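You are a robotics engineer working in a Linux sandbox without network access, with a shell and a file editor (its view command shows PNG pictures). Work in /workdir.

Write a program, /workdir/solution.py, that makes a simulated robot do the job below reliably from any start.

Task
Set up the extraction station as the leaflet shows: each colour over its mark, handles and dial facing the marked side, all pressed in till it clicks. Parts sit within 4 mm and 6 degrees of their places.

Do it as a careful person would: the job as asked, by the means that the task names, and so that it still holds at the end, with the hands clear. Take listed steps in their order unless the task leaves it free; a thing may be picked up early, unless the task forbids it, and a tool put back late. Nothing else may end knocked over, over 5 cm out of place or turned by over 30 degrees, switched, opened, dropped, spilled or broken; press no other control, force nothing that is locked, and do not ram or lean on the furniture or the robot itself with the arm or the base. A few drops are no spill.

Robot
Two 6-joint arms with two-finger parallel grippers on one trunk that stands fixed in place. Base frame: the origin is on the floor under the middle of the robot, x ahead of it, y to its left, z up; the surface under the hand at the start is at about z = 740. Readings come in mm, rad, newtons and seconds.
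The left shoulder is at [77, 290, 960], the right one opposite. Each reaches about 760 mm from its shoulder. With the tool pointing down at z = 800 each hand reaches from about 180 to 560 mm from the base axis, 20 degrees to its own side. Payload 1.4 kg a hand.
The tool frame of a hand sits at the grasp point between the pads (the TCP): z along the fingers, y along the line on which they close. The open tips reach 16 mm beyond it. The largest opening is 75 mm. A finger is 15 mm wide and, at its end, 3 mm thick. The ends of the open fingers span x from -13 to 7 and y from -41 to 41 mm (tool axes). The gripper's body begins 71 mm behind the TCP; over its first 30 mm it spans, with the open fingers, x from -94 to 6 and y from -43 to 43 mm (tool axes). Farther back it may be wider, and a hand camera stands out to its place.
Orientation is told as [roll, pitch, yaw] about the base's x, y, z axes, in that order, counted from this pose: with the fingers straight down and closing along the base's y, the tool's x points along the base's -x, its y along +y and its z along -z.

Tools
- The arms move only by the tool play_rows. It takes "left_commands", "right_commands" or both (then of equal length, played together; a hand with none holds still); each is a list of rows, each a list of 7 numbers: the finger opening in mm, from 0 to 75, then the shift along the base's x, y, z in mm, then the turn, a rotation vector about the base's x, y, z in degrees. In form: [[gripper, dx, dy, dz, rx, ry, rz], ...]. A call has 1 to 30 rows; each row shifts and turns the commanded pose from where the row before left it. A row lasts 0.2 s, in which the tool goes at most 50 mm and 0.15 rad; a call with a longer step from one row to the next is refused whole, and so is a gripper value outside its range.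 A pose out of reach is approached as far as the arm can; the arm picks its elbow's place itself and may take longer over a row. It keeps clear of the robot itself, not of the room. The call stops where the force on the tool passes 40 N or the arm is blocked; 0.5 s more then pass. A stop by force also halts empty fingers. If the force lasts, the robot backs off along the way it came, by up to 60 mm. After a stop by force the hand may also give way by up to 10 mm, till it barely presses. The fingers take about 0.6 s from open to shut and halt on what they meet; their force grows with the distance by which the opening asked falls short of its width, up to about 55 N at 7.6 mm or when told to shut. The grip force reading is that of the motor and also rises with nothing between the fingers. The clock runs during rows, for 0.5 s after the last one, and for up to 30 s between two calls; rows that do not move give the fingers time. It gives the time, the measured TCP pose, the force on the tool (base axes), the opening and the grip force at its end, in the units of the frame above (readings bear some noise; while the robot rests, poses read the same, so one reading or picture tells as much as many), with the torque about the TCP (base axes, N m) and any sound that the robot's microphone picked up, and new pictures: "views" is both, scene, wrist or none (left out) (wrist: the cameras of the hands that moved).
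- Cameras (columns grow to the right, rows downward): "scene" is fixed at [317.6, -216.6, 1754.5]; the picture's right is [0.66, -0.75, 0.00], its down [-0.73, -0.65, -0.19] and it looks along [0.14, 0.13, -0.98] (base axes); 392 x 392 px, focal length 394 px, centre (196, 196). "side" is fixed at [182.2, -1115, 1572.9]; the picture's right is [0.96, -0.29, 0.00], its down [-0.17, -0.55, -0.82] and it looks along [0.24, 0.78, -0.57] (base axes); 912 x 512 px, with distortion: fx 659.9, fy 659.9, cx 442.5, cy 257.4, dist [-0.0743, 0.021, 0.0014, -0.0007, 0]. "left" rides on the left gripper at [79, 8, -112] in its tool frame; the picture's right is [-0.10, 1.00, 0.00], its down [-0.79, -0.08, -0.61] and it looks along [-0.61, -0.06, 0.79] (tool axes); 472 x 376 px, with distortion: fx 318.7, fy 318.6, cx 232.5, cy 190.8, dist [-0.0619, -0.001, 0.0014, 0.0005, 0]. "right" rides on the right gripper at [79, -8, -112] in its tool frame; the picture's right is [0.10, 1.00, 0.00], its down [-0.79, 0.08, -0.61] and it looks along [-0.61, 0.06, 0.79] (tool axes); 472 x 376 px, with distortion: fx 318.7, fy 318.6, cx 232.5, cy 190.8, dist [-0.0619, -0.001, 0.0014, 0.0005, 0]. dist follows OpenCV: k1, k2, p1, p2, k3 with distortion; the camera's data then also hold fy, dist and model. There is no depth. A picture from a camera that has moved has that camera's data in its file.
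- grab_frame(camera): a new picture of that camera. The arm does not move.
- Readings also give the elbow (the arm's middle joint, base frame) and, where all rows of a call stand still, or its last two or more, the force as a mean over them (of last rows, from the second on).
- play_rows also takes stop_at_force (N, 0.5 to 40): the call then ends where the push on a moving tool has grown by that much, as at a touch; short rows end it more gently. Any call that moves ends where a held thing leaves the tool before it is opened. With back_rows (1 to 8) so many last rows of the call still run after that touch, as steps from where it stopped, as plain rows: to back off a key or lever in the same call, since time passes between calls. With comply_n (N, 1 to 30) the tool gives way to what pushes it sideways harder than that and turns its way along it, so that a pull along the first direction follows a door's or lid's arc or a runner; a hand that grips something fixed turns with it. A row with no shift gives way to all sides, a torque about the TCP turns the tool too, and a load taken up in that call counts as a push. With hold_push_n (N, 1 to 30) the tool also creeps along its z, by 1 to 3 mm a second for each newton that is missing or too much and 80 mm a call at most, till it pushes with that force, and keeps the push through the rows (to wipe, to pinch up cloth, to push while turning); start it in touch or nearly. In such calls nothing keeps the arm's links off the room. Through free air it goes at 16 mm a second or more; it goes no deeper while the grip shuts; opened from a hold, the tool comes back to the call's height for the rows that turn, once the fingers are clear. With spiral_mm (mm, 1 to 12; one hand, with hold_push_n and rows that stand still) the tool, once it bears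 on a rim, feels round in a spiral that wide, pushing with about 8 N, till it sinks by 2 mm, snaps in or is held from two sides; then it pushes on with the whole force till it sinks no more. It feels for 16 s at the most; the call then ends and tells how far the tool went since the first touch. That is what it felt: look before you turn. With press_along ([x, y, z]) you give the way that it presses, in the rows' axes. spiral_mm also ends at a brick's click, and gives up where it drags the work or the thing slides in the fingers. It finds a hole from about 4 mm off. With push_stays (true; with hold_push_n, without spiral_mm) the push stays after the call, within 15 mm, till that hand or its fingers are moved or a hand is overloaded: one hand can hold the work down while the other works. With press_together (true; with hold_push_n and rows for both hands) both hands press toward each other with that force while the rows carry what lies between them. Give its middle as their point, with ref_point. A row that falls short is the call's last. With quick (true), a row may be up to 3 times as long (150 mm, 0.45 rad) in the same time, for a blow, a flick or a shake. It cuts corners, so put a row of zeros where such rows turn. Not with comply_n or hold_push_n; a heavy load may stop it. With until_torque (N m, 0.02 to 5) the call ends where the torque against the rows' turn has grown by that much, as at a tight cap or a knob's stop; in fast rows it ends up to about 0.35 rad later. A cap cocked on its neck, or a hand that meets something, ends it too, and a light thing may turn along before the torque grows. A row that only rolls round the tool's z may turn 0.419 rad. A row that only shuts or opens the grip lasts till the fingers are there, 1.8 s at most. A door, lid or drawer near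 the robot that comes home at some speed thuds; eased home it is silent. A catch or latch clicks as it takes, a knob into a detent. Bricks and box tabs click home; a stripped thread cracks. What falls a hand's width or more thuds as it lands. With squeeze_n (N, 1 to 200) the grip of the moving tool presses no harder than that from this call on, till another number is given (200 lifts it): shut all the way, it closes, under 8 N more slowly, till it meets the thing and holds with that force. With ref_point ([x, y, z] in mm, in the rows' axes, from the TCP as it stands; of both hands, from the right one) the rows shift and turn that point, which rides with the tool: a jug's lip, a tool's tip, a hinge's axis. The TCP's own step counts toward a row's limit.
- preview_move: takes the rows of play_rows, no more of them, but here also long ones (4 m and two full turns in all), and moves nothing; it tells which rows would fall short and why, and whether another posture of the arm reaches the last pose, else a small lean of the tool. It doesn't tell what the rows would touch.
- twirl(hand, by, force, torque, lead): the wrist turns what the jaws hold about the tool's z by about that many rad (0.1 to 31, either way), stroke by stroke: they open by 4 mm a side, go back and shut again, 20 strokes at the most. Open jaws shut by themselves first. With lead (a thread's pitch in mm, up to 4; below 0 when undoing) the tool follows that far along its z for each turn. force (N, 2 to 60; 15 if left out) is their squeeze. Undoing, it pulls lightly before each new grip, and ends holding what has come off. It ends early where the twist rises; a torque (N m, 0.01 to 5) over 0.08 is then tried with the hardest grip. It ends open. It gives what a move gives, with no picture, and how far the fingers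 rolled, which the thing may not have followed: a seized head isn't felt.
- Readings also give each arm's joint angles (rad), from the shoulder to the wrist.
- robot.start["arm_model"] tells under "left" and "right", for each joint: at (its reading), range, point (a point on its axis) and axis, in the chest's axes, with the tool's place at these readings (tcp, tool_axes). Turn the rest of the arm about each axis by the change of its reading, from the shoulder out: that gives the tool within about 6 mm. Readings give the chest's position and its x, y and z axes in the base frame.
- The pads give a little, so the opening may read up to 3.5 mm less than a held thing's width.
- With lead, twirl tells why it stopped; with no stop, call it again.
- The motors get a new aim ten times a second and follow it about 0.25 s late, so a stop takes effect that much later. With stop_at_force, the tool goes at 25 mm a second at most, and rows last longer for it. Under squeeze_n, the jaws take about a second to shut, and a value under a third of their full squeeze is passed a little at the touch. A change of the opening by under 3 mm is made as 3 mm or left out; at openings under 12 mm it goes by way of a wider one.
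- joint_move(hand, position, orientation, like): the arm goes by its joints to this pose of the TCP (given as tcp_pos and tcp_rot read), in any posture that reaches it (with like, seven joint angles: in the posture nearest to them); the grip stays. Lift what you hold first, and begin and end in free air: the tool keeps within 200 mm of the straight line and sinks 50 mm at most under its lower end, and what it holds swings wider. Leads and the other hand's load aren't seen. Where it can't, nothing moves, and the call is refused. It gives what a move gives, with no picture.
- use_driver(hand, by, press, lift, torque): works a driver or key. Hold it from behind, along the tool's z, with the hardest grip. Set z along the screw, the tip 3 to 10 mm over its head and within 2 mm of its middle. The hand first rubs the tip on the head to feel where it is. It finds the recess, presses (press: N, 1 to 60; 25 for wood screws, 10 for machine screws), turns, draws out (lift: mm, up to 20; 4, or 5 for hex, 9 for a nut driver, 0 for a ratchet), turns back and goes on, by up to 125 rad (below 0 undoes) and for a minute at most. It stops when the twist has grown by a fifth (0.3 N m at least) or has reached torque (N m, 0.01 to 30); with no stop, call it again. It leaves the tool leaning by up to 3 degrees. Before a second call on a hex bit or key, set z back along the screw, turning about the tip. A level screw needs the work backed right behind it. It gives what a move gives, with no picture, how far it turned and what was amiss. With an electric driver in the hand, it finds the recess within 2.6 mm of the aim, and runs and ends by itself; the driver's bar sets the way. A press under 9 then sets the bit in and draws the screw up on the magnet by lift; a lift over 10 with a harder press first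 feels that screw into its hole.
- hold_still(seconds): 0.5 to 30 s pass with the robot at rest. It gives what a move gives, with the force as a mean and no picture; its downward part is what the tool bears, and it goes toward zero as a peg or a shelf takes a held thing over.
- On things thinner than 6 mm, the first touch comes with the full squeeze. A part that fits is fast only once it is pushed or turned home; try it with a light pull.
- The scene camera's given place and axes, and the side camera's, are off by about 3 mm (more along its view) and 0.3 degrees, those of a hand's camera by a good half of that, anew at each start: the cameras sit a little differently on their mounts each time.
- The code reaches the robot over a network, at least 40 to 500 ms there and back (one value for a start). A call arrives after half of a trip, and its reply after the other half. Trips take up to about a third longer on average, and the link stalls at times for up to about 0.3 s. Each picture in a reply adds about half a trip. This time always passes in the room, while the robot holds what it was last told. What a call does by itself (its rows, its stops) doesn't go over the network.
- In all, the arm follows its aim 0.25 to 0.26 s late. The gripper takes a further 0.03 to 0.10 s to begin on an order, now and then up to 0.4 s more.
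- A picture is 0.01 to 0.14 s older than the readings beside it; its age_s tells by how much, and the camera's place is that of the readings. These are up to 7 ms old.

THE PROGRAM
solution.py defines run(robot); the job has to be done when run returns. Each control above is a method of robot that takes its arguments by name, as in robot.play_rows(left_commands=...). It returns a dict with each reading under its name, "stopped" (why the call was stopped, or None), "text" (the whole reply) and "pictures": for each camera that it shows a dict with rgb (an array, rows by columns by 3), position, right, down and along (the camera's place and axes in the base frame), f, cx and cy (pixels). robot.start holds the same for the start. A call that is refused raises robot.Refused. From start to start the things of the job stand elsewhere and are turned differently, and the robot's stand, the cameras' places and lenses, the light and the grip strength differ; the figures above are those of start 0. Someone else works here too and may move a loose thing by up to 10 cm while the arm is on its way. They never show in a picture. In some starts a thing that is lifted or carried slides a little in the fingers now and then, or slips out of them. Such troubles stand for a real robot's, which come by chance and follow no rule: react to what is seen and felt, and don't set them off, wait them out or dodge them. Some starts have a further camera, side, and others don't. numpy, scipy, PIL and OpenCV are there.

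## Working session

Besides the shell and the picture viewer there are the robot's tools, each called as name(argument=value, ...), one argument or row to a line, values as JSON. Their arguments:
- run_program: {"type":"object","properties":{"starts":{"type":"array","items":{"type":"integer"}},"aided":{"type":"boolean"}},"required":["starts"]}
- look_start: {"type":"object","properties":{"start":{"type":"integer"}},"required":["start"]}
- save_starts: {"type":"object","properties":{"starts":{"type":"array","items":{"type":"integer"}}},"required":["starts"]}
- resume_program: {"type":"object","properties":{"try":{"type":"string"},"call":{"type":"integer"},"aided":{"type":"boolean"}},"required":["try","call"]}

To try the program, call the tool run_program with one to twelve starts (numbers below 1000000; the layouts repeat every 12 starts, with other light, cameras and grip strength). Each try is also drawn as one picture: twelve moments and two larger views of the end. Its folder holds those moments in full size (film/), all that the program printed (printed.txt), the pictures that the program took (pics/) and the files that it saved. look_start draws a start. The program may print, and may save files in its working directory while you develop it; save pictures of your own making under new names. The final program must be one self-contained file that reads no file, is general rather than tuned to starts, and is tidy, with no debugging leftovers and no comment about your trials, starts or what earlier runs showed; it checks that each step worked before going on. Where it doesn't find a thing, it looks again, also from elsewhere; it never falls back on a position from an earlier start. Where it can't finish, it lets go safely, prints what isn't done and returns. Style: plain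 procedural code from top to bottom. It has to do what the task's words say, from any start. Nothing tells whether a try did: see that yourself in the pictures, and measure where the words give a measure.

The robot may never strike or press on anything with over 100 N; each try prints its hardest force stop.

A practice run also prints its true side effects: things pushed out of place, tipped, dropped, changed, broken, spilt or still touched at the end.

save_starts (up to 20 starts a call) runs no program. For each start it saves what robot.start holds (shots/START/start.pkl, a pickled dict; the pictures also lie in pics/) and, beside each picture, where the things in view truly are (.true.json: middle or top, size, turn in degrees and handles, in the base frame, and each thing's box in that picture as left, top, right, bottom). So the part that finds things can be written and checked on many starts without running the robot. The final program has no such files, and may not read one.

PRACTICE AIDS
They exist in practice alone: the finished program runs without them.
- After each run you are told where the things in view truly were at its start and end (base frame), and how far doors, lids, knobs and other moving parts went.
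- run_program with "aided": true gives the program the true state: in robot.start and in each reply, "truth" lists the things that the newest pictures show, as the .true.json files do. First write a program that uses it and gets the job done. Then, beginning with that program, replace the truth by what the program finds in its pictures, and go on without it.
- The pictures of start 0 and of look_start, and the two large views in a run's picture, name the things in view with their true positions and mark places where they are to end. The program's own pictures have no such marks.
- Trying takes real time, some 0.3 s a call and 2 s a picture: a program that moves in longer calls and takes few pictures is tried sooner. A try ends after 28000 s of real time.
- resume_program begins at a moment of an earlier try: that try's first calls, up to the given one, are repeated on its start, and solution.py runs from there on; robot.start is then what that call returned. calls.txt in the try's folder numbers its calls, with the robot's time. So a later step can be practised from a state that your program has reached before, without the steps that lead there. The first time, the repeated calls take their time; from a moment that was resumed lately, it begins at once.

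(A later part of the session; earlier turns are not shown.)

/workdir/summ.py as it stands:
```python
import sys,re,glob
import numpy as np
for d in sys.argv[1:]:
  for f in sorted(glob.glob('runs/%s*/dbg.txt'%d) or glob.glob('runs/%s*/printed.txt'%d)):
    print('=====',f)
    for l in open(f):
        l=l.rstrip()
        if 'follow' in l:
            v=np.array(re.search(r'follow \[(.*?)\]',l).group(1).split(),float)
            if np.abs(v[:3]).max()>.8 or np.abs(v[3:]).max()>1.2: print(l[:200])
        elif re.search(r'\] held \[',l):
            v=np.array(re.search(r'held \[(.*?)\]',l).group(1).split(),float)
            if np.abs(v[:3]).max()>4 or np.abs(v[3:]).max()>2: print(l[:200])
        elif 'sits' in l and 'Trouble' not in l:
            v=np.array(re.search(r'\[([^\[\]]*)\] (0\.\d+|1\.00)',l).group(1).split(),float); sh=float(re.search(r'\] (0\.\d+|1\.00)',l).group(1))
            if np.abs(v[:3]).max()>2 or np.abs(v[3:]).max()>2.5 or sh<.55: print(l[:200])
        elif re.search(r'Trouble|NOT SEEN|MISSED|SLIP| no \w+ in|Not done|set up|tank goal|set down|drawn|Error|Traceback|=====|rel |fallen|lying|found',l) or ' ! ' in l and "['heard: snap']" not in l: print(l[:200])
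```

```bash
cd /workdir; ls; wc -l src/*.py; python3 summ.py 026 2>&1 | head -200
```

```text
an1.py
an10.py
an11.py
an12.py
an13.py
an14.py
an15.py
an16.py
an17.py
an2.py
an3.py
an4.py
an5.py
an6.py
an7.py
an8.py
an9.py
build.py
cal1.py
cal2.py
cal3.py
cal4.py
crop.py
dev.py
fin.py
geo.py
hdr.py
kin.py
lay.py
lib.py
mont.py
pics
raw.py
runs
shots
show.py
solution.py
src
src_v1
src_v2
src_v3
start0
sub.py
summ.py
t1.py
t2.py
t_search.py
tank_obs.pkl
top.py
tr.py
v
vis.py
  315 src/a_vision.py
  141 src/b_models.py
  208 src/c_arm.py
   52 src/d_debug.py
  673 src/e_steps.py
  105 src/old_e_steps.py
  182 src/old_x_main.py
   50 src/x_lid.py
  182 src/x_main.py
   24 src/x_probe.py
   45 src/x_settle.py
   39 src/x_spiral.py
   33 src/x_test1.py
 2049 total
===== runs/026_start16/dbg.txt
[3 4s]   no top in #3
[4 10s]   no top in #4
[10 27s] tank goal [ 405. -105.] lift 30
[16 40s] set down tank [([392.0, -122.0, 786.0], -162.0, 0)]
[18 46s]   no rack in #7
[26 69s] rel [ -3.5  11.  115.6] [ 1.2 -0.3 -1.2] [([406.0, -127.0, 897.0], -163.0, 2)] [([392.0, -122.0, 786.0], -162.0, 0)]
[27 73s] rel [ -0.2   0.9 100.3] [-0.   0.2  0.1] [([400.0, -120.0, 881.0], -161.0, 0)] [([392.0, -122.0, 786.0], -162.0, 0)]
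[30 82s] rel [-0.5  1.4  6.6] [ 1.1 -0.2 -0.2] [([401.0, -120.0, 787.0], -162.0, 1)] [([392.0, -122.0, 786.0], -162.0, 0)]
[34 92s] rel [-0.6  0.5  5.2] [-0.3 -0.  -0. ] [([401.0, -120.0, 786.0], -161.0, 0)] [([392.0, -122.0, 786.0], -162.0, 0)]
[34 92s] ===== rack calls so far 49
[52 138s] ===== blue_tube calls so far 73
[68 175s] ===== yellow_tube calls so far 95
[87 224s] ===== red_tube calls so far 121
[88 227s]   no top in #34
[92 240s] drawn [([485.0, -340.0, 758.0], -112.0, 0)] [ 0.9  1.3 -1.5  0.3 -0.5 -0.1]
[101 266s] rel [ -4.7   7.2 116.3] [ 0.6  0.1 -1.2] [([406.0, -124.0, 875.0], -162.0, 1)] [([392.0, -122.0, 786.0], -162.0, 0)]
[102 270s] rel [ 0.2  2.1 98.6] [-0.   0.1 -0. ] [([400.0, -120.0, 858.0], -161.0, 0)] [([392.0, -122.0, 786.0], -162.0, 0)]
[106 281s] rel [-0.1  0.3 79.3] [-0.8 -0.2  0. ] [([399.0, -119.0, 839.0], -161.0, 0)] [([392.0, -122.0, 786.0], -162.0, 0)]
[110 290s] rel [-0.   0.5 79.1] [-0.7 -0.1  0.1] [([399.0, -119.0, 838.0], -161.0, 0)] [([392.0, -122.0, 786.0], -162.0, 0)]
[110 290s] ===== top calls so far 154
[126 332s] ===== blue_stopcock calls so far 176
[142 374s] ===== yellow_stopcock calls so far 198
[159 417s] ===== red_stopcock calls so far 222
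[176 457s] ===== blue_cartridge calls so far 245
[193 499s] ===== yellow_cartridge calls so far 269
[210 541s] ===== red_cartridge calls so far 293
[218 573s]   no tank in #87
[229 615s]   sits gauge [-0.4  0.9  0.1  0.2 -0.1  3.2] 0.70 [([293.0, -155.0, 814.0], -158.0, 0)] [([392.0, -122.0, 786.0], -161.0, 0)]
[229 615s] ===== gauge calls so far 321
The station is set up.
===== runs/026_start18/dbg.txt
[8 18s] tank goal [405. -90.] lift 105
[14 34s] set down tank [([392.0, -97.0, 786.0], -157.0, 0)]
[16 39s]   no rack in #5
[23 56s] rel [  9.9  11.6 115.6] [ 0.5  1.4 -3. ] [([394.0, -108.0, 897.0], -160.0, 2)] [([392.0, -97.0, 786.0], -157.0, 0)]
[24 59s] rel [-0.9  2.6 99.9] [0.7 0.5 0.4] [([401.0, -95.0, 881.0], -157.0, 1)] [([392.0, -97.0, 786.0], -157.0, 0)]
[27 68s] rel [0.5 0.6 5.6] [ 1.1 -0.4 -0. ] [([399.0, -93.0, 786.0], -157.0, 0)] [([392.0, -97.0, 786.0], -157.0, 0)]
[31 75s] rel [ 0.3 -0.9  5.5] [ 0.1 -0.1 -0. ] [([399.0, -93.0, 786.0], -157.0, 0)] [([392.0, -97.0, 786.0], -157.0, 0)]
[31 75s] ===== rack calls so far 44
[49 111s] ===== blue_tube calls so far 70
[66 147s] ===== yellow_tube calls so far 93
[83 183s] ===== red_tube calls so far 116
[84 186s]   no top in #33
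[88 201s] drawn [([485.0, -337.0, 758.0], -111.0, 0)] [ 0.5  2.2 -1.   0.4  0.1  0.2]
[89 204s]   no top in #35
[97 224s] rel [  9.4   8.9 117.5] [ 0.7  1.9 -2.5] [([394.0, -106.0, 876.0], -160.0, 2)] [([392.0, -97.0, 786.0], -157.0, 0)]
[99 230s] rel [ -0.4   1.7 101.5] [-0.   0.4  0.1] [([400.0, -95.0, 860.0], -157.0, 0)] [([392.0, -97.0, 786.0], -157.0, 0)]
[103 240s] rel [-0.3  1.3 79.7] [0.2 0.1 0. ] [([400.0, -94.0, 838.0], -157.0, 0)] [([392.0, -97.0, 786.0], -157.0, 0)]
[107 247s] rel [-0.2  1.3 79.6] [-0.1  0.1 -0.1] [([400.0, -94.0, 838.0], -157.0, 0)] [([392.0, -97.0, 786.0], -157.0, 0)]
[107 247s] ===== top calls so far 151
[124 283s] ===== blue_stopcock calls so far 175
[140 318s] ===== yellow_stopcock calls so far 197
[156 353s] ===== red_stopcock calls so far 218
[172 389s] ===== blue_cartridge calls so far 241
[178 404s]    follow [-1.1 -0.1  0.   0.   1.3 -0.6] 13.80 [([375.0, -27.0, 925.0], -160.0, 2)]
[187 420s] ===== yellow_cartridge calls so far 262
[202 455s] ===== red_cartridge calls so far 283
[222 503s] ===== gauge calls so far 311
The station is set up.
===== runs/026_start19/dbg.txt
[9 21s] tank goal [405. -90.] lift 30
[15 34s] set down tank [([393.0, -108.0, 786.0], -158.0, 0)]
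[17 39s]   no rack in #6
[24 59s] rel [  6.3  18.8 108.8] [3.3 0.6 2. ] [([401.0, -122.0, 889.0], -155.0, 4)] [([393.0, -108.0, 786.0], -158.0, 0)]
[25 65s] rel [ -1.4   0.6 100.6] [0.1 0.4 0.2] [([403.0, -106.0, 881.0], -157.0, 0)] [([393.0, -108.0, 786.0], -158.0, 0)]
[28 76s] rel [ 0.6 -0.6  6.1] [ 1.3 -0.1 -0.2] [([400.0, -105.0, 786.0], -157.0, 0)] [([393.0, -108.0, 786.0], -158.0, 0)]
[32 86s] rel [ 0.3 -2.1  6.3] [ 0.1  0.1 -0.1] [([400.0, -105.0, 786.0], -157.0, 0)] [([393.0, -108.0, 786.0], -158.0, 0)]
[32 86s] ===== rack calls so far 46
[49 123s] ===== blue_tube calls so far 70
[66 161s] ===== yellow_tube calls so far 94
[83 201s] ===== red_tube calls so far 117
[84 204s]   no top in #34
[85 210s]   no top in #35
[86 215s]   no top in #36
Trouble with the top: the top is out of reach.
[89 226s]    ! None ['right hand out of reach, approached as far as the arm can: row 9 (row 9: joint 4 at its end (1 is at the shoulder); short by 6.0 mm and 0.0 rad)']
Trouble in backing off: the right hand fell short.
[92 229s]   no top in #39
[97 245s] drawn [([477.0, -333.0, 758.0], -107.0, 0)] [ 5.8 -0.1  0.7 -0.1 -1.4 -0.2]
[106 270s] rel [  3.1  18.  111.2] [2.8 1.  1.8] [([404.0, -122.0, 869.0], -155.0, 3)] [([393.0, -108.0, 786.0], -158.0, 0)]
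[107 273s] rel [  0.    2.7 100. ] [-0.6  0.1  0.1] [([401.0, -106.0, 859.0], -157.0, 0)] [([393.0, -108.0, 786.0], -158.0, 0)]
[111 284s] rel [-1.1 -1.4 81.9] [0.4 0.2 0.4] [([402.0, -105.0, 839.0], -157.0, 1)] [([393.0, -108.0, 786.0], -158.0, 0)]
[115 292s] rel [-1.  -1.2 81. ] [-0.2  0.1  0.3] [([402.0, -105.0, 838.0], -157.0, 0)] [([393.0, -108.0, 786.0], -158.0, 0)]
[115 292s] ===== top calls so far 165
[130 327s] ===== blue_stopcock calls so far 185
[146 366s] ===== yellow_stopcock calls so far 206
[163 409s] ===== red_stopcock calls so far 229
[178 444s] ===== blue_cartridge calls so far 249
[194 480s] ===== yellow_cartridge calls so far 271
[208 515s] ===== red_cartridge calls so far 290
[224 564s] ===== gauge calls so far 312
The station is set up.
===== runs/026_start2/dbg.txt
[3 4s]   no top in #3
[9 27s] tank goal [405. -90.] lift 30
[15 42s] set down tank [([388.0, -100.0, 786.0], -160.0, 0)]
[17 48s]   no rack in #6
[24 70s] rel [  9.4   0.5 103.9] [ 1.3 -0.2 -4.8] [([387.0, -100.0, 885.0], -164.0, 1)] [([388.0, -100.0, 786.0], -160.0, 0)]
[25 75s] rel [ -0.5   0.9 101.3] [-0.   0.6  0.7] [([396.0, -98.0, 882.0], -159.0, 1)] [([388.0, -100.0, 786.0], -160.0, 0)]
[28 85s] rel [-1.2 -1.6  5.9] [-0.4 -0.2 -0.2] [([397.0, -96.0, 786.0], -160.0, 0)] [([388.0, -100.0, 786.0], -160.0, 0)]
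[32 94s] rel [-1.4 -1.2  5.9] [ 0.5 -0.1  0.1] [([397.0, -96.0, 786.0], -160.0, 0)] [([388.0, -100.0, 786.0], -160.0, 0)]
[32 94s] ===== rack calls so far 46
[49 139s] ===== blue_tube calls so far 70
[66 184s] ===== yellow_tube calls so far 94
[82 227s] ===== red_tube calls so far 116
[83 230s]   no top in #34
[87 246s] drawn [([481.0, -342.0, 758.0], -110.0, 0)] [ 1.3  2.   0.5  0.1 -0.3  0.1]
[94 267s] held [-0.9  1.7  6.2  0.5 -0.  -0.2]
[95 271s] rel [  5.2  -0.7 100.9] [ 0.4  0.9 -4.3] [([391.0, -98.0, 859.0], -164.0, 1)] [([388.0, -100.0, 786.0], -160.0, 0)]
[96 276s] rel [ -0.4   2.8 101.4] [-0.3  0.1 -0.1] [([397.0, -99.0, 860.0], -160.0, 1)] [([388.0, -100.0, 786.0], -160.0, 0)]
[100 288s] rel [-1.1  0.5 80.3] [-0.2  0.   0. ] [([397.0, -98.0, 838.0], -160.0, 0)] [([388.0, -100.0, 786.0], -160.0, 0)]
[104 297s] rel [-1.   0.3 80.5] [-0.2  0.1  0.1] [([397.0, -98.0, 838.0], -160.0, 0)] [([388.0, -100.0, 786.0], -160.0, 0)]
[104 297s] ===== top calls so far 148
[114 330s]   MISSED blue stopcock
[124 349s] ===== blue_stopcock calls so far 175
[140 394s] ===== yellow_stopcock calls so far 197
[149 424s]   MISSED red stopcock
[154 436s]   MISSED red stopcock
[159 448s]   MISSED red stopcock
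[171 476s] ===== red_stopcock calls so far 236
[188 523s] ===== blue_cartridge calls so far 260
[206 574s] ===== yellow_cartridge calls so far 284
[222 623s] ===== red_cartridge calls so far 306
[239 679s] ===== gauge calls so far 330
The station is set up.
===== runs/026_start20/dbg.txt
[3 4s]   no top in #3
[10 26s] tank goal [405. -90.] lift 30
[16 41s] set down tank [([390.0, -105.0, 786.0], -159.0, 0)]
[18 47s]   no rack in #7
[26 70s] rel [  9.5  17.  110.4] [1.4 0.1 3.8] [([395.0, -121.0, 892.0], -155.0, 2)] [([390.0, -105.0, 786.0], -159.0, 0)]
[26 70s] held [ 0.   0.2  2.1 -0.2 -0.  -5.2]
[27 75s] rel [ -1.3   2.1 103. ] [-0.2 -0.4 -6.2] [([400.0, -104.0, 884.0], -165.0, 0)] [([390.0, -105.0, 786.0], -159.0, 0)]
[28 80s] rel [ 0.4  1.8 99.5] [0.  0.2 0.3] [([398.0, -104.0, 881.0], -158.0, 0)] [([390.0, -105.0, 786.0], -159.0, 0)]
[31 89s] rel [1.2 0.6 5.6] [ 0.5 -0.2  0.2] [([397.0, -104.0, 786.0], -159.0, 0)] [([390.0, -105.0, 786.0], -159.0, 0)]
[35 99s] rel [1.  0.5 5.6] [ 0.1 -0.   0.1] [([397.0, -104.0, 786.0], -159.0, 0)] [([390.0, -105.0, 786.0], -159.0, 0)]
[35 99s] ===== rack calls so far 52
[52 140s] ===== blue_tube calls so far 74
[68 178s] ===== yellow_tube calls so far 96
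[85 219s] ===== red_tube calls so far 118
[86 222s]   no top in #33
[87 228s]   no top in #34
[88 233s]   no top in #35
Trouble with the top: the top is out of reach.
[92 242s]   no top in #37
[96 257s] drawn [([486.0, -341.0, 758.0], -110.0, 0)] [-2.4  2.3 -1.5  0.6  0.8  0.3]
[105 283s] rel [  1.   13.9 112.5] [ 1.   0.4 -1.6] [([402.0, -115.0, 872.0], -160.0, 1)] [([390.0, -105.0, 786.0], -159.0, 0)]
[107 291s] rel [ 0.2  2.4 99.4] [-0.1  0.1  0.1] [([398.0, -104.0, 858.0], -159.0, 0)] [([390.0, -105.0, 786.0], -159.0, 0)]
[111 302s] rel [ 0.5  1.3 79.7] [-0.   0.1  0. ] [([398.0, -103.0, 838.0], -159.0, 0)] [([390.0, -105.0, 786.0], -159.0, 0)]
[115 310s] rel [ 0.5  0.9 80.1] [0.3 0.2 0.1] [([398.0, -103.0, 838.0], -159.0, 0)] [([390.0, -105.0, 786.0], -159.0, 0)]
[115 310s] ===== top calls so far 162
[133 358s] ===== blue_stopcock calls so far 186
[149 398s] ===== yellow_stopcock calls so far 208
[161 433s]   MISSED red stopcock
[167 448s]   MISSED red stopcock
[178 472s] ===== red_stopcock calls so far 247
[195 519s] ===== blue_cartridge calls so far 270
[208 553s]   MISSED yellow cartridge
[219 574s] ===== yellow_cartridge calls so far 303
[234 612s] ===== red_cartridge calls so far 324
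[253 668s] ===== gauge calls so far 350
The station is set up.
===== runs/026_start21/dbg.txt
[3 3s]   no top in #3
[4 9s]   no top in #4
[11 26s] tank goal [405. -90.] lift 105
[17 42s] set down tank [([393.0, -99.0, 786.0], -153.0, 0)]
[19 47s]   no rack in #8
[27 68s] rel [ 16.1  10.3 111.6] [1.3 0.4 3.1] [([390.0, -111.0, 892.0], -150.0, 2)] [([393.0, -99.0, 786.0], -153.0, 0)]
[28 72s] rel [-0.6  4.8 98.6] [ 0.6  0.  -0.2] [([403.0, -98.0, 881.0], -153.0, 1)] [([393.0, -99.0, 786.0], -153.0, 0)]
[30 80s] rel [-0.2 -0.2 99.7] [-0.3 -0.   0.2] [([402.0, -95.0, 881.0], -153.0, 0)] [([393.0, -99.0, 786.0], -153.0, 0)]
[33 88s] rel [0.  2.1 6.1] [ 1.9 -0.2 -0.4] [([401.0, -96.0, 787.0], -153.0, 0)] [([393.0, -99.0, 786.0], -153.0, 0)]
[37 96s] rel [-0.1  0.1  5.7] [-0.1 -0.1 -0.1] [([401.0, -96.0, 786.0], -153.0, 0)] [([393.0, -99.0, 786.0], -153.0, 0)]
[37 96s] ===== rack calls so far 55
[49 128s]   MISSED blue tube
[60 147s] ===== blue_tube calls so far 86
[76 181s] ===== yellow_tube calls so far 108
[93 219s] ===== red_tube calls so far 131
[94 222s]   no top in #38
[99 241s] drawn [([486.0, -333.0, 758.0], -108.0, 0)] [ 0.2  1.5 -0.9 -0.   0.4  0.3]
[108 265s] rel [  6.7  15.3 115.7] [1.7 1.5 3.1] [([400.0, -110.0, 874.0], -149.0, 2)] [([393.0, -99.0, 786.0], -153.0, 0)]
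[109 269s] rel [-0.3  1.1 99.2] [-0.5 -0.   0. ] [([401.0, -95.0, 858.0], -152.0, 0)] [([393.0, -99.0, 786.0], -153.0, 0)]
[113 279s] rel [-0.1  1.2 79.5] [-0.9 -0.3 -0. ] [([401.0, -95.0, 839.0], -153.0, 0)] [([393.0, -99.0, 786.0], -153.0, 0)]
[117 286s] rel [ 0.   1.2 79.4] [-0.6 -0.4 -0.2] [([401.0, -95.0, 838.0], -153.0, 0)] [([393.0, -99.0, 786.0], -153.0, 0)]
[117 286s] ===== top calls so far 166
[133 321s] ===== blue_stopcock calls so far 188
[143 348s]   MISSED yellow stopcock
[147 355s]   MISSED yellow stopcock
[159 377s] ===== yellow_stopcock calls so far 222
[165 394s]    follow [-0.1  1.  -0.1  1.6  0.1 -2.8] 12.90 [([413.0, -6.0, 912.0], -156.0, 1)]
[174 411s] ===== red_stopcock calls so far 242
[191 447s] ===== blue_cartridge calls so far 265
[208 483s] ===== yellow_cartridge calls so far 288
[224 524s] ===== red_cartridge calls so far 310
[240 567s] ===== gauge calls so far 332
The station is set up.
===== runs/026_start22/dbg.txt
[3 3s]   no top in #3
[10 22s] tank goal [405. -90.] lift 30
```

```bash
cd /workdir; cat src/e_steps.py
```

```text
# ---------------------------------------------------------------- finding things

# For the rack and the top: the height at which it sits in the tank and how deep it goes in, where
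# and from where it is gripped, its width there, its weight, and the room that the fingers take up.
BODIES = dict(rack=dict(seat=6.0, depth=86, point=(0, 0, 70), yaw=90, width=59, weight=2, cover=((-40, -8, 80), (40, 30, 150))),
              top=dict(seat=80.0, depth=12, point=(0, 0, 38), yaw=180, width=26, weight=3, cover=((-24, -20, 30), (10, 20, 110))))
LOOKOUTS = dict(right=[((330, -250, 960), 12, 0), ((450, -330, 940), 15, 0), ((420, -150, 940), 15, 0),
                       ((300, -330, 960), -12, 0), ((300, -130, 960), -12, 0)],
                left=[((340, 120, 960), 8, -10), ((430, 130, 950), 15, -10), ((330, 110, 980), 20, -65),
                      ((320, 200, 960), -10, 0), ((400, 60, 985), 20, -45)])
PARKED = dict(right=tool((300, -380, 960), 0, 0), left=tool((310, 190, 975), 15, -30))
CRUISE = BENCH + 190


def label(thing):
    if isinstance(thing, str):
        return thing
    return thing['kind'] if thing['kind'] == 'gauge' else '%s %s' % (COLOURS[thing['colour']], thing['kind'])


def model_of(name):
    """The thing's model and spots as far as it has been built up or emptied."""
    if name == 'stand':
        return stand_model(S['parts']), stand_spots(S['parts'])
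    fitted = [p for p in S['parts'] if p['at'] == name]
    pieces = [(part_model(p), seat_of(p)) for p in fitted]
    spots = [(*(seat_of(p) + p['band'] * Z), p['colour'], .5) for p in fitted if p['kind'] != 'gauge']
    if name == 'tank':
        spots += ring_spots(-42, 16) + [(113, 0, 48, YELLOW, 1), (-98, 0, 32, YELLOW, .5)]
        if 'rack' in S['done']:
            pieces.append((obstacle(rack_model), BODIES['rack']['seat'] * Z))
        if 'top' in S['done']:
            model, upper = model_of('top')
            pieces.append((model, BODIES['top']['seat'] * Z))
            spots += [(x, y, z + BODIES['top']['seat'], colour, weight / 2) for x, y, z, colour, weight in upper]
        return joined((tank_model, 0 * Z), *pieces), spots
    if S['right']['load'] == name:
        pieces.append((lambda eye: (np.zeros((0, 11)), [BODIES[name]['cover']]), 0 * Z))
    model, z = (rack_model, 42) if name == 'rack' else (top_model, 37)
    return joined((model, 0 * Z), *pieces), spots + ring_spots(0, z)


def spot(view, name, guess=None, wide=True):
    """The thing's pose in this picture, or None."""
    model, spots = model_of(name)

    def candidates():
        if guess is not None:
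            yield guess
            yield aligned(view, spots, guess)
            yield from search(view, spots, guess[:3, 3], 50, guess[2, 3], 4)
            yield from (frame(view['T'][:3, :3] @ e) @ guess for e in 9 * spokes(6))
        if wide:
            yield from search(view, spots, (480, -100), 400, BENCH if guess is None else guess[2, 3], 10)

    best, most = None, .5
    dbg_try(view, name, guess, wide)  #DBG
    for T0 in candidates():
        T, share, met = fit(view, model, T0)
        if .3 < share < .9:
            T, share, met = fit(view, model, T)
        expected = guess is not None and norm(twist(guess, T) * [1, 1, 1, 150, 150, 150]) < 20
        if share > most and met > (35 if expected else 70) and T[2, 2] > .975:
            best, most = T, share
            most_met = met  #DBG
        if most > .68:
            break
    dbg('  no', name, 'in #%d' % view['id']) if best is None else dbg_fit(view, name, best, most, most_met)  #DBG
    return best


def enter(name, T):
    """Puts a thing on the map, with all that sits in one place with it."""
    levels = dict(tank=0.0, **{body: BODIES[body]['seat'] for body in BODIES if body in S['done']})
    S['map'][name] = T
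    if name in levels:
        S['map'].update({other: raised(T, level - levels[name]) for other, level in levels.items()})


def centred(part, held):
    """The part's pose in the hand, with its gripped place midway between the fingers."""
    return frame(-apply(held, part['grip'] * Z)[1] * Y) @ held


def follow(view, part):
    """Keeps track of how the part lies between the fingers, in which it may have slid or swung."""
    tilt = .7 if part['kind'] == 'tube' else 2
    pivot = apply(inv(part['held']), 0 * Z)

    def refit(slide):
        T0 = view['H'] @ centred(part, part['held']) @ frame(slide * Z)
        return fit(view, part_model(part), T0, (.15, .5, 3, tilt, tilt / 2, 3), (6, 4, 2, 2), pivot)

    T, share, met = refit(0)
    if met < .8 * part['met']:
        other = max(map(refit, (8, 4, -4, -8, -12)), key=lambda f: f[2])
        T, share, met = other if other[2] > 1.15 * met else (T, share, met)
    dbg_fit(view, (part['kind'], part['colour']), T, share, met)  #DBG
    dbg('   follow', six(twist(np.eye(4), inv(view['H'] @ part['held']) @ T)), width('left'), tn(part))  #DBG
    if share > .4:
        part.update(held=inv(view['H']) @ T, met=met)


def look(hand, name):
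    """Looks from where the hand is and enters the thing in the map; gives the view if it was seen."""
    view, part = snap(hand), S[hand]['load']
    if isinstance(part, dict):
        follow(view, part)
        view = covered(view, [apply(view['H'] @ part['held'], part_corners(part))])
    T = spot(view, name, S['map'].get(name))
    if T is None:
        return None
    if name == 'tank' and 'top' in S['done']:
        port, share, met = fit(view, port_model, T, (2, 2, .3, .1, .1, .1), (4, 3, 2, 2))
        dbg_fit(view, 'port', port, share, met)  #DBG
        T = port if share > .6 else T
    enter(name, levelled(hand, view['H'], T))
    return dict(view, found=T)


def locate(hand, name):
    """Finds the thing from where the hand is, else from one lookout after the other."""
    view = look(hand, name)
    for p, pitch, yaw in LOOKOUTS[hand]:
        if view is None:
            travel(hand, tool(p, pitch, yaw), 960)
            view = look(hand, name)
    if view is None:
        raise Trouble('the %s is nowhere to be seen' % name)
    return view


def read_colours(view):
    """Gives the parts in the stand their colours; tells whether the picture left no doubt."""
    hues, sure = spot_maps(view), True
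    for kind in ('tube', 'stopcock', 'cartridge'):
        row, seen = [p for p in S['parts'] if p['kind'] == kind], []
        for part in row:
            centre = apply(view['found'], part['place'] + part['band'] * Z)
            front = centre + part['r'] * unit((view['T'][:3, 3] - centre) * [1, 1, 0])
            u, v = project(view, front + np.outer(np.linspace(-2, 3, 6), Z)).T
            seen.append([map_coordinates(hues[colour], [v, u], order=1).mean() for colour in range(3)])
        ranked = sorted((np.array(seen)[range(3), order].sum(), order) for order in permutations(range(3)))
        dbg(kind, ranked[-2:])  #DBG
        sure &= ranked[-1][0] - ranked[-2][0] > .7
        for part, colour in zip(row, ranked[-1][1]):
            part['colour'] = colour
    return sure


def survey():
    for hand in SIDE:
        jump(hand, tool(*LOOKOUTS[hand][0]))
    for p, pitch, yaw in LOOKOUTS['left']:
        travel('left', tool(p, pitch, yaw))
        S['parts'] = full_stock()
        view = look('left', 'stand')
        if view is not None and read_colours(view):
            break
    else:
        S['parts'] = []
        raise Trouble('the parts in the stand cannot be made out')
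    for name in ('rack', 'tank', 'top'):
        locate('right', name)


def watch():
    """Puts the left hand where it sees the whole tank from its marked side, and looks."""
    tank = S['map']['tank']
    yaw = np.clip(heading(tank) % -360 + 85, -85, -40)
    if not S['left']['load']:
        S['left']['opening'] = 75
    travel('left', tool(apply(flat((*tank[:2, 3], BENCH + 235), yaw), -210 * X), 34, yaw), 960)
    return locate('left', 'tank')


# ---------------------------------------------------------------- taking hold and letting go

def before_top(T):
    """T, moved out over the tank's marked side if it is where the cartridges stand in the way."""
    x, y, _ = apply(inv(S['map']['tank']), T[:3, 3])
    return frame(S['map']['tank'][:3, 1] * (-70 - y)) @ T if abs(x) < 150 and -70 < y < 60 else T


def travel(hand, T, height=0.0, pace=35):
    """Goes to T, up first and down last, no lower on the way than the lower end or this height."""
    here = pose(hand)
    top = max(height, min(here[2, 3], T[2, 3]))
    ends = [within_reach(hand, raised(end, top - end[2, 3])) if end[2, 3] < top else end for end in (here, T)]
    if hand == 'left' and 'top' in S['done'] and norm(twist(here, T)[:2]) > 30:
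        ends[1:1] = [before_top(end) for end in ends]
    stops = [here, *ends, T]
    move(hand, *[(b, pace) for a, b in zip(stops, stops[1:]) if norm(twist(a, b) * [1, 1, 1, 99, 99, 99]) > .01])


def grasp_pose(hand, point, yaw, pitches, stops):
    """How to hold the hand, in a thing's frame, to take it at point and bring it to all these poses.

    A nearly stretched arm is inexact, so a lean that leaves the elbow well bent comes first."""
    for bend in (.85, 0):
        for G in (tool(point, pitch, yaw) for pitch in pitches):
            if all(reached and q[2] > bend for q, _, reached in (solve(hand, T @ G) for T in stops)):
                return G
    return None


def approach(hand, name, choose, opening, clear, back=0, within=12):
    """Brings the open fingers to the grasp that choose gives, looking anew till the thing is where it was thought."""
    height = CRUISE if hand == 'left' else 900
    for _ in range(6):
        G = choose(S['map'][name])
        if G is None:
            raise Trouble('the %s is out of reach' % name)
        hover = frame(Z * clear + back * unit(G[:3, 0] * [1, 1, 0])) @ G
        S[hand]['opening'] = opening
        travel(hand, S['map'][name] @ hover, height)
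        locate(hand, name)
        off = twist(pose(hand), S['map'][name] @ hover)
        dbg('approach', name, 'pitch', np.degrees(np.arccos(-G[2, 2])), 'off', six(off))  #DBG
        if norm(off * [1, 1, .5, 100, 100, 100]) < within:
            goal = S['map'][name] @ G
            settle(hand, raised(goal, clear - 18), 3, 2)
            move(hand, (goal, 8))
            dbg('  at grasp', twist(pose(hand), goal)[:3])  #DBG
            return G
        height = 0 if norm(off[:3]) < 25 else 900
    raise Trouble('the hand does not get over the %s' % name)


def take_hold(hand, thing, size):
    """Shuts the fingers; if they meet something of the right width, that is the hand's load from now on."""
    opening = S[hand]['opening']
    grip(hand, 0)
    dbg('grip', label(thing), width(hand), tn(thing))  #DBG
    if not size - 4.5 < width(hand) < size + 3:
        let_go(hand, opening, 55)
        raise Trouble('the fingers missed the %s' % label(thing))
    S[hand]['load'] = thing


def let_go(hand, opening, lift):
    """Takes all force off the hand, opens it and draws it straight up."""
    here = pose(hand)
    S[hand].update(lag=S[hand]['lag'] / 2, load=None)
    play(hand, bearing(hand, here, 0 * Z))
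    grip(hand, opening)
    move(hand, (raised(here, min(lift, 25)), 8), (raised(here, lift), 20))


# ---------------------------------------------------------------- tank, rack and top

WORKPLACES = [flat((405, y, BENCH), -158) for y in (-90, -75, -105, -60, -120)]
FOOTPRINTS = dict(tank=[((-85, -43), (85, 43)), ((-108, -12), (125, 12))], rack=[((-77, -34), (77, 34))],
                  top=[((-85, -43), (85, 43))], stand=[((-66, -88), (66, 88))])


def room(name, T):
    """The gap between the thing, if it stood at T, and the nearest other thing."""
    points = apply(T, [(x, y, 0) for low, high in FOOTPRINTS[name]
                       for x in np.linspace(low[0], high[0], 12) for y in np.linspace(low[1], high[1], 4)])
    gaps = []
    for other in set(FOOTPRINTS) - {name, *S['done']}:
        local = apply(inv(S['map'][other]), points)[:, :2]
        gaps += [norm(local - np.clip(local, *box), axis=1).min() for box in FOOTPRINTS[other]]
    return min(gaps)


def tank_route(start, goal):
    """The tank's pose half way, and its lift: low if there is room to pass between the other things."""
    def gap(via):
        return min(room('tank', twisted(via, k * twist(via, end))) for end in (start, goal) for k in np.linspace(0, .9, 7))

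    middle = twisted(start, twist(start, goal) / 2)
    via = max((frame((x, y, 0)) @ middle for x in (0, 40) for y in (0, -20, 20)), key=lambda T: min(gap(T), 25))
    return (via, 30) if gap(via) > 15 else (middle, 105)


def tank_is_handy():
    offsets = [twist(S['map']['tank'], place) for place in WORKPLACES]
    return any(norm(off[:2]) < 35 and abs(off[5]) < .2 for off in offsets)


def tank_grasp(T, goal):
    via, lift = tank_route(T, goal)
    return grasp_pose('right', (81, 0, 80), 90, range(10, 60, 5), [T, raised(T, max(lift, 45)), raised(via, lift)])


def place_tank():
    """Carries the tank by its end wall to where both hands reach it; gives the left hand's view of it there."""
    for _ in range(4):
        if tank_is_handy():
            view = watch()
            if tank_is_handy():
                return view
        travel('left', PARKED['left'], 960)
        goal = max(WORKPLACES, key=lambda T: min(room('tank', T), 30))
        approach('right', 'tank', lambda T: tank_grasp(T, goal), 30, 45, 50)
        take_hold('right', 'tank', 6)
        here, tank = pose('right'), S['map']['tank']
        S['right']['held'] = inv(here) @ tank
        goal = raised(goal, tank[2, 3] - BENCH)
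        via, lift = tank_route(tank, goal)
        via, end = via @ inv(tank) @ here, goal @ inv(tank) @ here
        dbg('tank goal', goal[:2, 3], 'lift', lift)  #DBG
        rows = bearing('right', here, (8 if 'rack' in S['done'] else 6) * Z, apply(S['right']['held'], (8, 0, 40)))
        play('right', rows + path('right', [(raised(here, 20), 8), (raised(here, lift), 15), (raised(via, lift), 20), (raised(end, lift), 20)]))
        set_down(end)
        travel('right', PARKED['right'] if 'rack' in S['done'] else tool(*LOOKOUTS['right'][0]), 900)
    raise Trouble('the tank does not come within reach of both hands')


def set_down(end):
    """The right hand stands its load on the bench, which it reaches at the pose end."""
    name = S['right']['load']
    move('right', (raised(end, 20), 10), (end, 5))
    play('right', bearing('right', pose('right'), -2 * Z))
    T = pose('right') @ S['right']['held']
    enter(name, flat(T[:3, 3], heading(T)))
    let_go('right', 30 if name == 'tank' else 75, 60)
    dbg('set down', name, tn(name))  #DBG


def put_down():
    """Frees the right hand: its load goes to a clear place on the bench."""
    name, held = S['right']['load'], S['right']['held']
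    level, T = S['map'][name][2, 3], pose('right') @ held
    if name == 'tank':
        places = [flat((*T[:2, 3], level), heading(T))] + [raised(place, level - BENCH) for place in WORKPLACES]
    else:
< truncated lines 332-342 >
... spec['point'], spec['yaw'], range(0, 35, 10) if name == 'rack' else (0, 10), [T, raised(T, 110), over])


def draw_near():
    """Hooks the open fingers behind the top's bar and slides it to where the hand can take it from above."""
    G = approach('right', 'top', lambda T: grasp_pose('right', (0, 22, 36), 90, range(10, 65, 5), [T, raised(T, 40)]), 75, 40, 20)
    goal = flat((485, -335, S['map']['top'][2, 3]), -110)
    S['right'].update(force=np.array([-2, 0, -1.5]), lever=16 * Z)
    move('right', (goal @ G, 10))
    dbg('drawn', tn('top'), six(twist(pose('right'), goal @ G)))  #DBG
    S['right']['force'] = 0 * Z
    move('right', (frame((8, 0, 10)) @ goal @ G, 8), (frame((8, 0, 50)) @ goal @ G, 15), (frame((-60, 0, 110)) @ goal @ G, 25))
    S['map']['top'] = goal
    locate('right', 'top')


def take_body(name):
    """Lifts the rack or the top."""
    spec = BODIES[name]
    for _ in range(3):
        if name == 'top' and body_grasp(name, frame(15 * X) @ S['map'][name]) is None:
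            draw_near()
    G = approach('right', name, lambda T: body_grasp(name, T), min(spec['width'] + 24, 75), 45)
    take_hold('right', name, spec['width'])
    here = pose('right')
    S['right'].update(force=spec['weight'] * Z, lever=apply(inv(G), 20 * Z), held=inv(G))
    move('right', (raised(here, 20), 8), (raised(here, 110 if here[2, 3] < CRUISE - 90 else 50), 20))


def seen_in_tank(name, height):
    """The body's pose in the tank's frame, as the left hand sees the two together."""
    view = look('left', 'tank') or watch()
    if not tank_is_handy():
        raise Trouble('the tank has been moved')
    T = spot(view, name, view['found'] @ frame(height * Z), False)
    if T is None:
        raise Trouble('the %s cannot be made out at the tank' % name)
    dbg('rel', (inv(view['found']) @ T)[:3, 3], rpy(inv(view['found']) @ T), tn(name), tn('tank'))  #DBG
    return inv(view['found']) @ T


def is_seated(name, seen):
    """The camera looks down across the tank, so an error of distance shows as lower and farther back."""
    off = twist(frame(BODIES[name]['seat'] * Z), seen)
    return abs(off[2] + .6 * off[1]) < 4 and norm(off[:2]) < 6 and norm(off[3:]) < .06


def wiggle(hand, T, radius):
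    """Circles about T, so that what rests on a rim finds its way in."""
    move(hand, *[(frame(radius * min(k / 8, 1) * turn(k * np.pi / 4 * Z) @ X) @ T, 7) for k in range(1, 17)], (T, 7))


def lower_body(name):
    """The right hand lowers the rack or the top into the tank, guided by the left hand's camera."""
    spec, arm = BODIES[name], S['right']
    tank, gap = S['map']['tank'], spec['depth'] + 18
    over = raised(tank, spec['seat'] + gap + 15) @ inv(arm['held'])
    travel('right', over, over[2, 3], 25)
    for shift in (1.2, 3, -.8, 4.5, 1.2, -2.5):
        seat = frame((0, shift, spec['seat']))
        for _ in range(4):
            view = snap('right')
            T, share, met = fit(view, model_of(name)[0], view['H'] @ arm['held'], (6, 6, 6, 5, 5, 5), pivot=spec['point'])
            dbg_fit(view, name, T, share, met)  #DBG
            if share > .6:
                dbg('held', six(twist(arm['held'], inv(view['H']) @ T)))  #DBG
                arm['held'] = inv(view['H']) @ T
            settle('right', raised(tank @ seat @ inv(arm['held']), gap), tries=2)
            seen = seen_in_tank(name, spec['seat'] + gap)
            tank = levelled('right', pose('right'), pose('right') @ arm['held'] @ inv(seen))
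            gap = spec['depth'] + 8
            if norm(twist(raised(seat, gap), seen) * [1, 1, .2, 60, 60, 80]) < 2.5:
                break
        end = tank @ seat @ inv(arm['held'])
        hover, entry = raised(end, gap), raised(end, max(spec['depth'] - 16, 0))
        move('right', *run_up('right', hover), (entry, 6))
        dbg('entry', six(twist(entry, pose('right'))), tn(name))  #DBG
        if name == 'top' or pose('right')[2, 3] > entry[2, 3] + 6:
            arm['force'] = -Z
            wiggle('right', entry, 6)
        if pose('right')[2, 3] < entry[2, 3] + 8:
            move('right', (end, 7))
            play('right', bearing('right', pose('right'), -5 * Z))
            dbg('down', six(twist(end, pose('right'))))  #DBG
            if is_seated(name, seen_in_tank(name, spec['seat'] + pose('right')[2, 3] - end[2, 3])):
                return
        arm['force'] = spec['weight'] * Z
        move('right', (raised(pose('right'), hover[2, 3] + 5 - pose('right')[2, 3]), 8))
    raise Trouble('the %s does not go into the tank' % name)


def fit_body(name):
    view = place_tank()
    T = spot(view, name, raised(view['found'], BODIES[name]['seat']), False)
    if T is None or not is_seated(name, inv(view['found']) @ T):
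        take_body(name)
        lower_body(name)
        S['map'][name] = pose('right') @ S['right']['held']
        let_go('right', min(BODIES[name]['width'] + 24, 75), 80)
        travel('right', PARKED['right'])
        if not is_seated(name, seen_in_tank(name, BODIES[name]['seat'])):
            raise Trouble('the %s sits askew' % name)
    S['done'].append(name)
    enter('tank', S['map']['tank'])


# ---------------------------------------------------------------- tubes, stopcocks, cartridges and gauge

PUSHES = (5, 10, 13, 16, 19, 22)  # N


def place_in(part, host):
    return frame(part['place'] if host == 'stand' else seat_of(part))


def seated_hand(part, host):
    return S['map'][host] @ place_in(part, host) @ inv(part['held'])


def part_grasp(part, T):
    """The grasp on the part, in the frame of the stand or the host in which it sits and whose pose is T."""
    home, seat = T @ place_in(part, part['at']), S['map'][part['host']] @ place_in(part, part['host'])
    stops = [seat, raised(seat, max(CRUISE - part['grip'] - seat[2, 3], 45))]
    if part['at'] == 'stand':
        stops += [home, raised(home, 100 - part['foot'])]
    G = grasp_pose('left', part['grip'] * Z, 90, range(15, 50, 5), stops)
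    return None if G is None else place_in(part, part['at']) @ G


def take_part(part):
    """Grips the part where it sits and notes how it lies in the hand."""
    source, place = part['at'], place_in(part, part['at'])
    opening = 2 * part['r'] + 22 if source == 'stand' else part['leave']
    G = approach('left', source, lambda T: part_grasp(part, T), opening, 45, 0, 6)
    take_hold('left', part, 2 * part['r'])
    view = snap('left')
    seen = spot(view, source, S['map'][source], False)
    T0 = (view['H'] @ inv(G) if seen is None else seen) @ place
    T0 = view['H'] @ centred(part, inv(view['H']) @ T0)
    spread = (1.5 if part['kind'] == 'tube' else .15, .6, .7 if source == 'stand' else 4, .7, 3, 5)
    T, share, met = fit(view, part_model(part), T0, spread, (6, 4, 2, 2), part['grip'] * Z)
    dbg_fit(view, (part['kind'], part['colour']), T, share, met)  #DBG
    part.update(held=inv(view['H']) @ (T if share > .5 else T0), met=met, at='hand')
    middle = apply(part['held'], part['grip'] * Z)[1]
    dbg('  held', six(twist(inv(place) @ G, inv(part['held']))), 'middle', middle, S['left']['middle'])  #DBG
    S['left']['middle'] += .7 * middle
    part['held'] = frame(-.7 * middle * Y) @ part['held']


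def press(part, goal, forces):
    """Pushes harder step by step, till the part snaps in or slides in the fingers."""
    lever = apply(part['held'], part['grip'] * Z)
    for force in forces:
        short = pose('left')[2, 3] - goal[2, 3]
        if S['snapped'] or short < -7:
            break
        T = raised(goal, min(short, 3))
        rows = bearing('left', T, -force * Z, lever)
        if force > 16:
            rows += bearing('left', T, -force * Z) * 3 + bearing('left', T, -13 * Z)
        play('left', rows)
        dbg('  push', force, six(twist(goal, pose('left'))), tn(part), tn('tank') if part['kind'] == 'gauge' else '', S['reply']['left_ft_force'])  #DBG


def come_near(part, host, gap):
    """Brings the held part to a little over its place, by way of a look from on high."""
    for _ in range(3):
        over = seated_hand(part, host)
        travel('left', before_top(raised(over, max(CRUISE - over[2, 3], 15))), CRUISE, 30)
        if look('left', host):
            break
        locate('left', host)
    if host == 'rack' and not tank_is_handy():
        raise Trouble('the tank has been moved')
    aside = S['map'][host][:3, 0] * (25 if host == 'tank' else 0)
    travel('left', frame(aside + (gap + 8) * Z) @ seated_hand(part, host), pose('left')[2, 3], 20)


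def line_up(part, host, gap):
    """Looks and corrects till the held part hovers over its place."""
    for _ in range(8):
        expected = seated_hand(part, host)
        if not look('left', host) or norm(twist(expected, seated_hand(part, host))[:2]) > 20:
            dbg('  LOST SIGHT')  #DBG
            come_near(part, host, gap)
            continue
        hover = raised(seated_hand(part, host), gap)
        dbg('  hover off', six(twist(pose('left'), hover)))  #DBG
        if norm(twist(pose('left'), hover) * [1, 1, .4, 50, 50, 30]) < 4.5:
            return
        settle('left', hover, tries=1)
    raise Trouble('the hand does not get over the %s' % host)


def insert(part, host):
    """Sets the held part into its place at the station, or back into the stand.

    Where it lands beside the hole, it is lifted and tried again, a little farther out each time."""
    gap = (26 - part['foot'] if host == 'stand' else part['depth']) + 7
    clicks, presses = host in ('top', 'tank'), 0
    come_near(part, host, gap)
    for k in range(20):
        line_up(part, host, gap)
        goal = frame(.55 * np.sqrt(max(k - 1, 0)) * turn(2.4 * k * Z) @ X) @ seated_hand(part, host)
        entry, S['snapped'] = raised(goal, gap - 15), False
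        settle('left', raised(goal, gap - 4), 1.2)
        move('left', (entry, 4))
        off = twist(entry, pose('left'))
        dbg('  entry', k, six(off), tn(part))  #DBG
        if off[2] < 5 or off[2] < part['proud'] and norm(off[:2]) < 2.2:
            if gap > 15:
                move('left', (goal, 6))
            press(part, goal, PUSHES if clicks else (3, 6))
            if S['snapped'] if clicks else abs(pose('left')[2, 3] - goal[2, 3]) < 4:
                part['at'] = host
                let_go('left', part['leave'], 45)
                return
            presses += 1
        dbg('  MISSED', label(part))  #DBG
        play('left', bearing('left', pose('left'), 0 * Z))
        move('left', (raised(goal, gap + 3), 6))
        if presses > 2:
            break
    raise Trouble('it does not go home')


def misfit(view, part, host):
    """How far the part is from its place in the host, in mm and degrees; None if the view doesn't show it there."""
    if view is None:
        return None
    T0 = view['found'] @ place_in(part, host)
    fits = [fit(view, part_model(part), raised(T0, z), (1, 1, 4, 1, 1, 8), (6, 4, 2, 2)) for z in (0, 7)]
    T, share, met = max(fits, key=lambda f: f[2])
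    dbg_fit(view, (part['kind'], part['colour']), T, share, met)  #DBG
    dbg('  sits', label(part), six(twist(T0, T)), share, tn(part), tn(host))  #DBG
    return (norm(twist(T0, T)[:3]), np.degrees(norm(twist(T0, T)[3:]))) if share > .4 else None


def inspect(part, host):
    """Takes the empty hand to another view of the part's place in the host."""
    T = S['map'][host] @ place_in(part, host) @ tool((20, -20, part['grip'] + 75), 25, 90)
    travel('left', within_reach('left', T), CRUISE)
    return misfit(locate('left', host), part, host)


def sits(error):
    return error is not None and error[0] < 4 and error[1] < 6


def fit_part(part):
    host = part['host']
    if host == 'rack' and not tank_is_handy():
        place_tank()
    if part['at'] == 'hand' and not S['left']['load']:
        part['at'] = next((place for place in ('stand', host) if inspect(part, place)), 'hand')
        if part['at'] == 'hand':
            raise Trouble('it has fallen')
    if part['at'] == 'stand':
        take_part(part)
        here = pose('left')
        move('left', (raised(here, 30 - part['foot']), 6), (raised(here, 100 - part['foot']), 20))
    elif part['at'] == host:
        take_part(part)
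        goal, S['snapped'] = seated_hand(part, host), False
        press(part, goal, (3, 6) if host == 'rack' else PUSHES[:5])
        part['at'] = host
        let_go('left', part['leave'], 45)
    if part['at'] == 'hand':
        insert(part, host)
    if not sits(misfit(look('left', host), part, host)) and not sits(inspect(part, host)):
        raise Trouble('it does not sit right')


# ---------------------------------------------------------------- the job

def back_off():
    """Draws the hands straight up and puts back what they hold."""
    for hand in SIDE:
        here = pose(hand)
        if S[hand]['load'] != 'tank' and here[2, 3] < CRUISE + 25:
            S[hand]['force'] = np.maximum(S[hand]['force'], 0) * Z
            move(hand, (raised(here, max(CRUISE - here[2, 3], 30)), 10))
    if S['right']['load']:
        put_down()
    travel('right', PARKED['right'], 900)
    if S['left']['load']:
        insert(S['left']['load'], 'stand')


def carry_out(step, *arguments):
    """Tries a step up to four times; tells whether it worked."""
    for _ in range(4):
        try:
            step(*arguments)
            return True
        except Trouble as trouble:
            print('Trouble%s: %s.' % (''.join(' with the ' + label(thing) for thing in arguments), trouble))
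        try:
            back_off()
        except Trouble as trouble:
            print('Trouble in backing off: %s.' % trouble)
    return False


def withdraw():
    """Lets go of what the left hand may still hold, low over a clear place, and parks both hands."""
    part = S['left']['load']
    if part:
        places = [flat((x, y, BENCH + 4), -110) for x in range(360, 580, 30) for y in range(-60, 160, 30)]
        place = max(places, key=lambda T: (solve('left', T @ inv(part['held']))[2], room('rack', T)))
        travel('left', place @ inv(part['held']), CRUISE, 20)
        let_go('left', 60, 90)
    for hand in SIDE:
        travel(hand, PARKED[hand], 960 if hand == 'left' else 900)


def run(robot):
    wake(robot)
    if 'mark' not in S or not S['parts']: S.update(map={}, parts=[], done=[])  #DBG
    S.update(map={}, parts=[], done=[])  #FINAL
    if not S['parts'] and not carry_out(survey):
        print('Not done: nothing is set up.')
        return
    steps = []
    for kind in ('rack', 'tube', 'top', 'stopcock', 'cartridge', 'gauge'):
        steps += [kind] if kind in BODIES else sorted((p for p in S['parts'] if p['kind'] == kind), key=lambda p: -p['colour'])
    while steps and dbg_skip(steps[0]): steps.pop(0)  #DBG
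    while steps and carry_out(fit_body if isinstance(steps[0], str) else fit_part, steps[0]):
        dbg_mark(label(steps[0]).replace(' ', '_'))  #DBG
        steps.pop(0)
    carry_out(withdraw)
    print('Not done: %s.' % ', '.join(map(label, steps)) if steps else 'The station is set up.')
```

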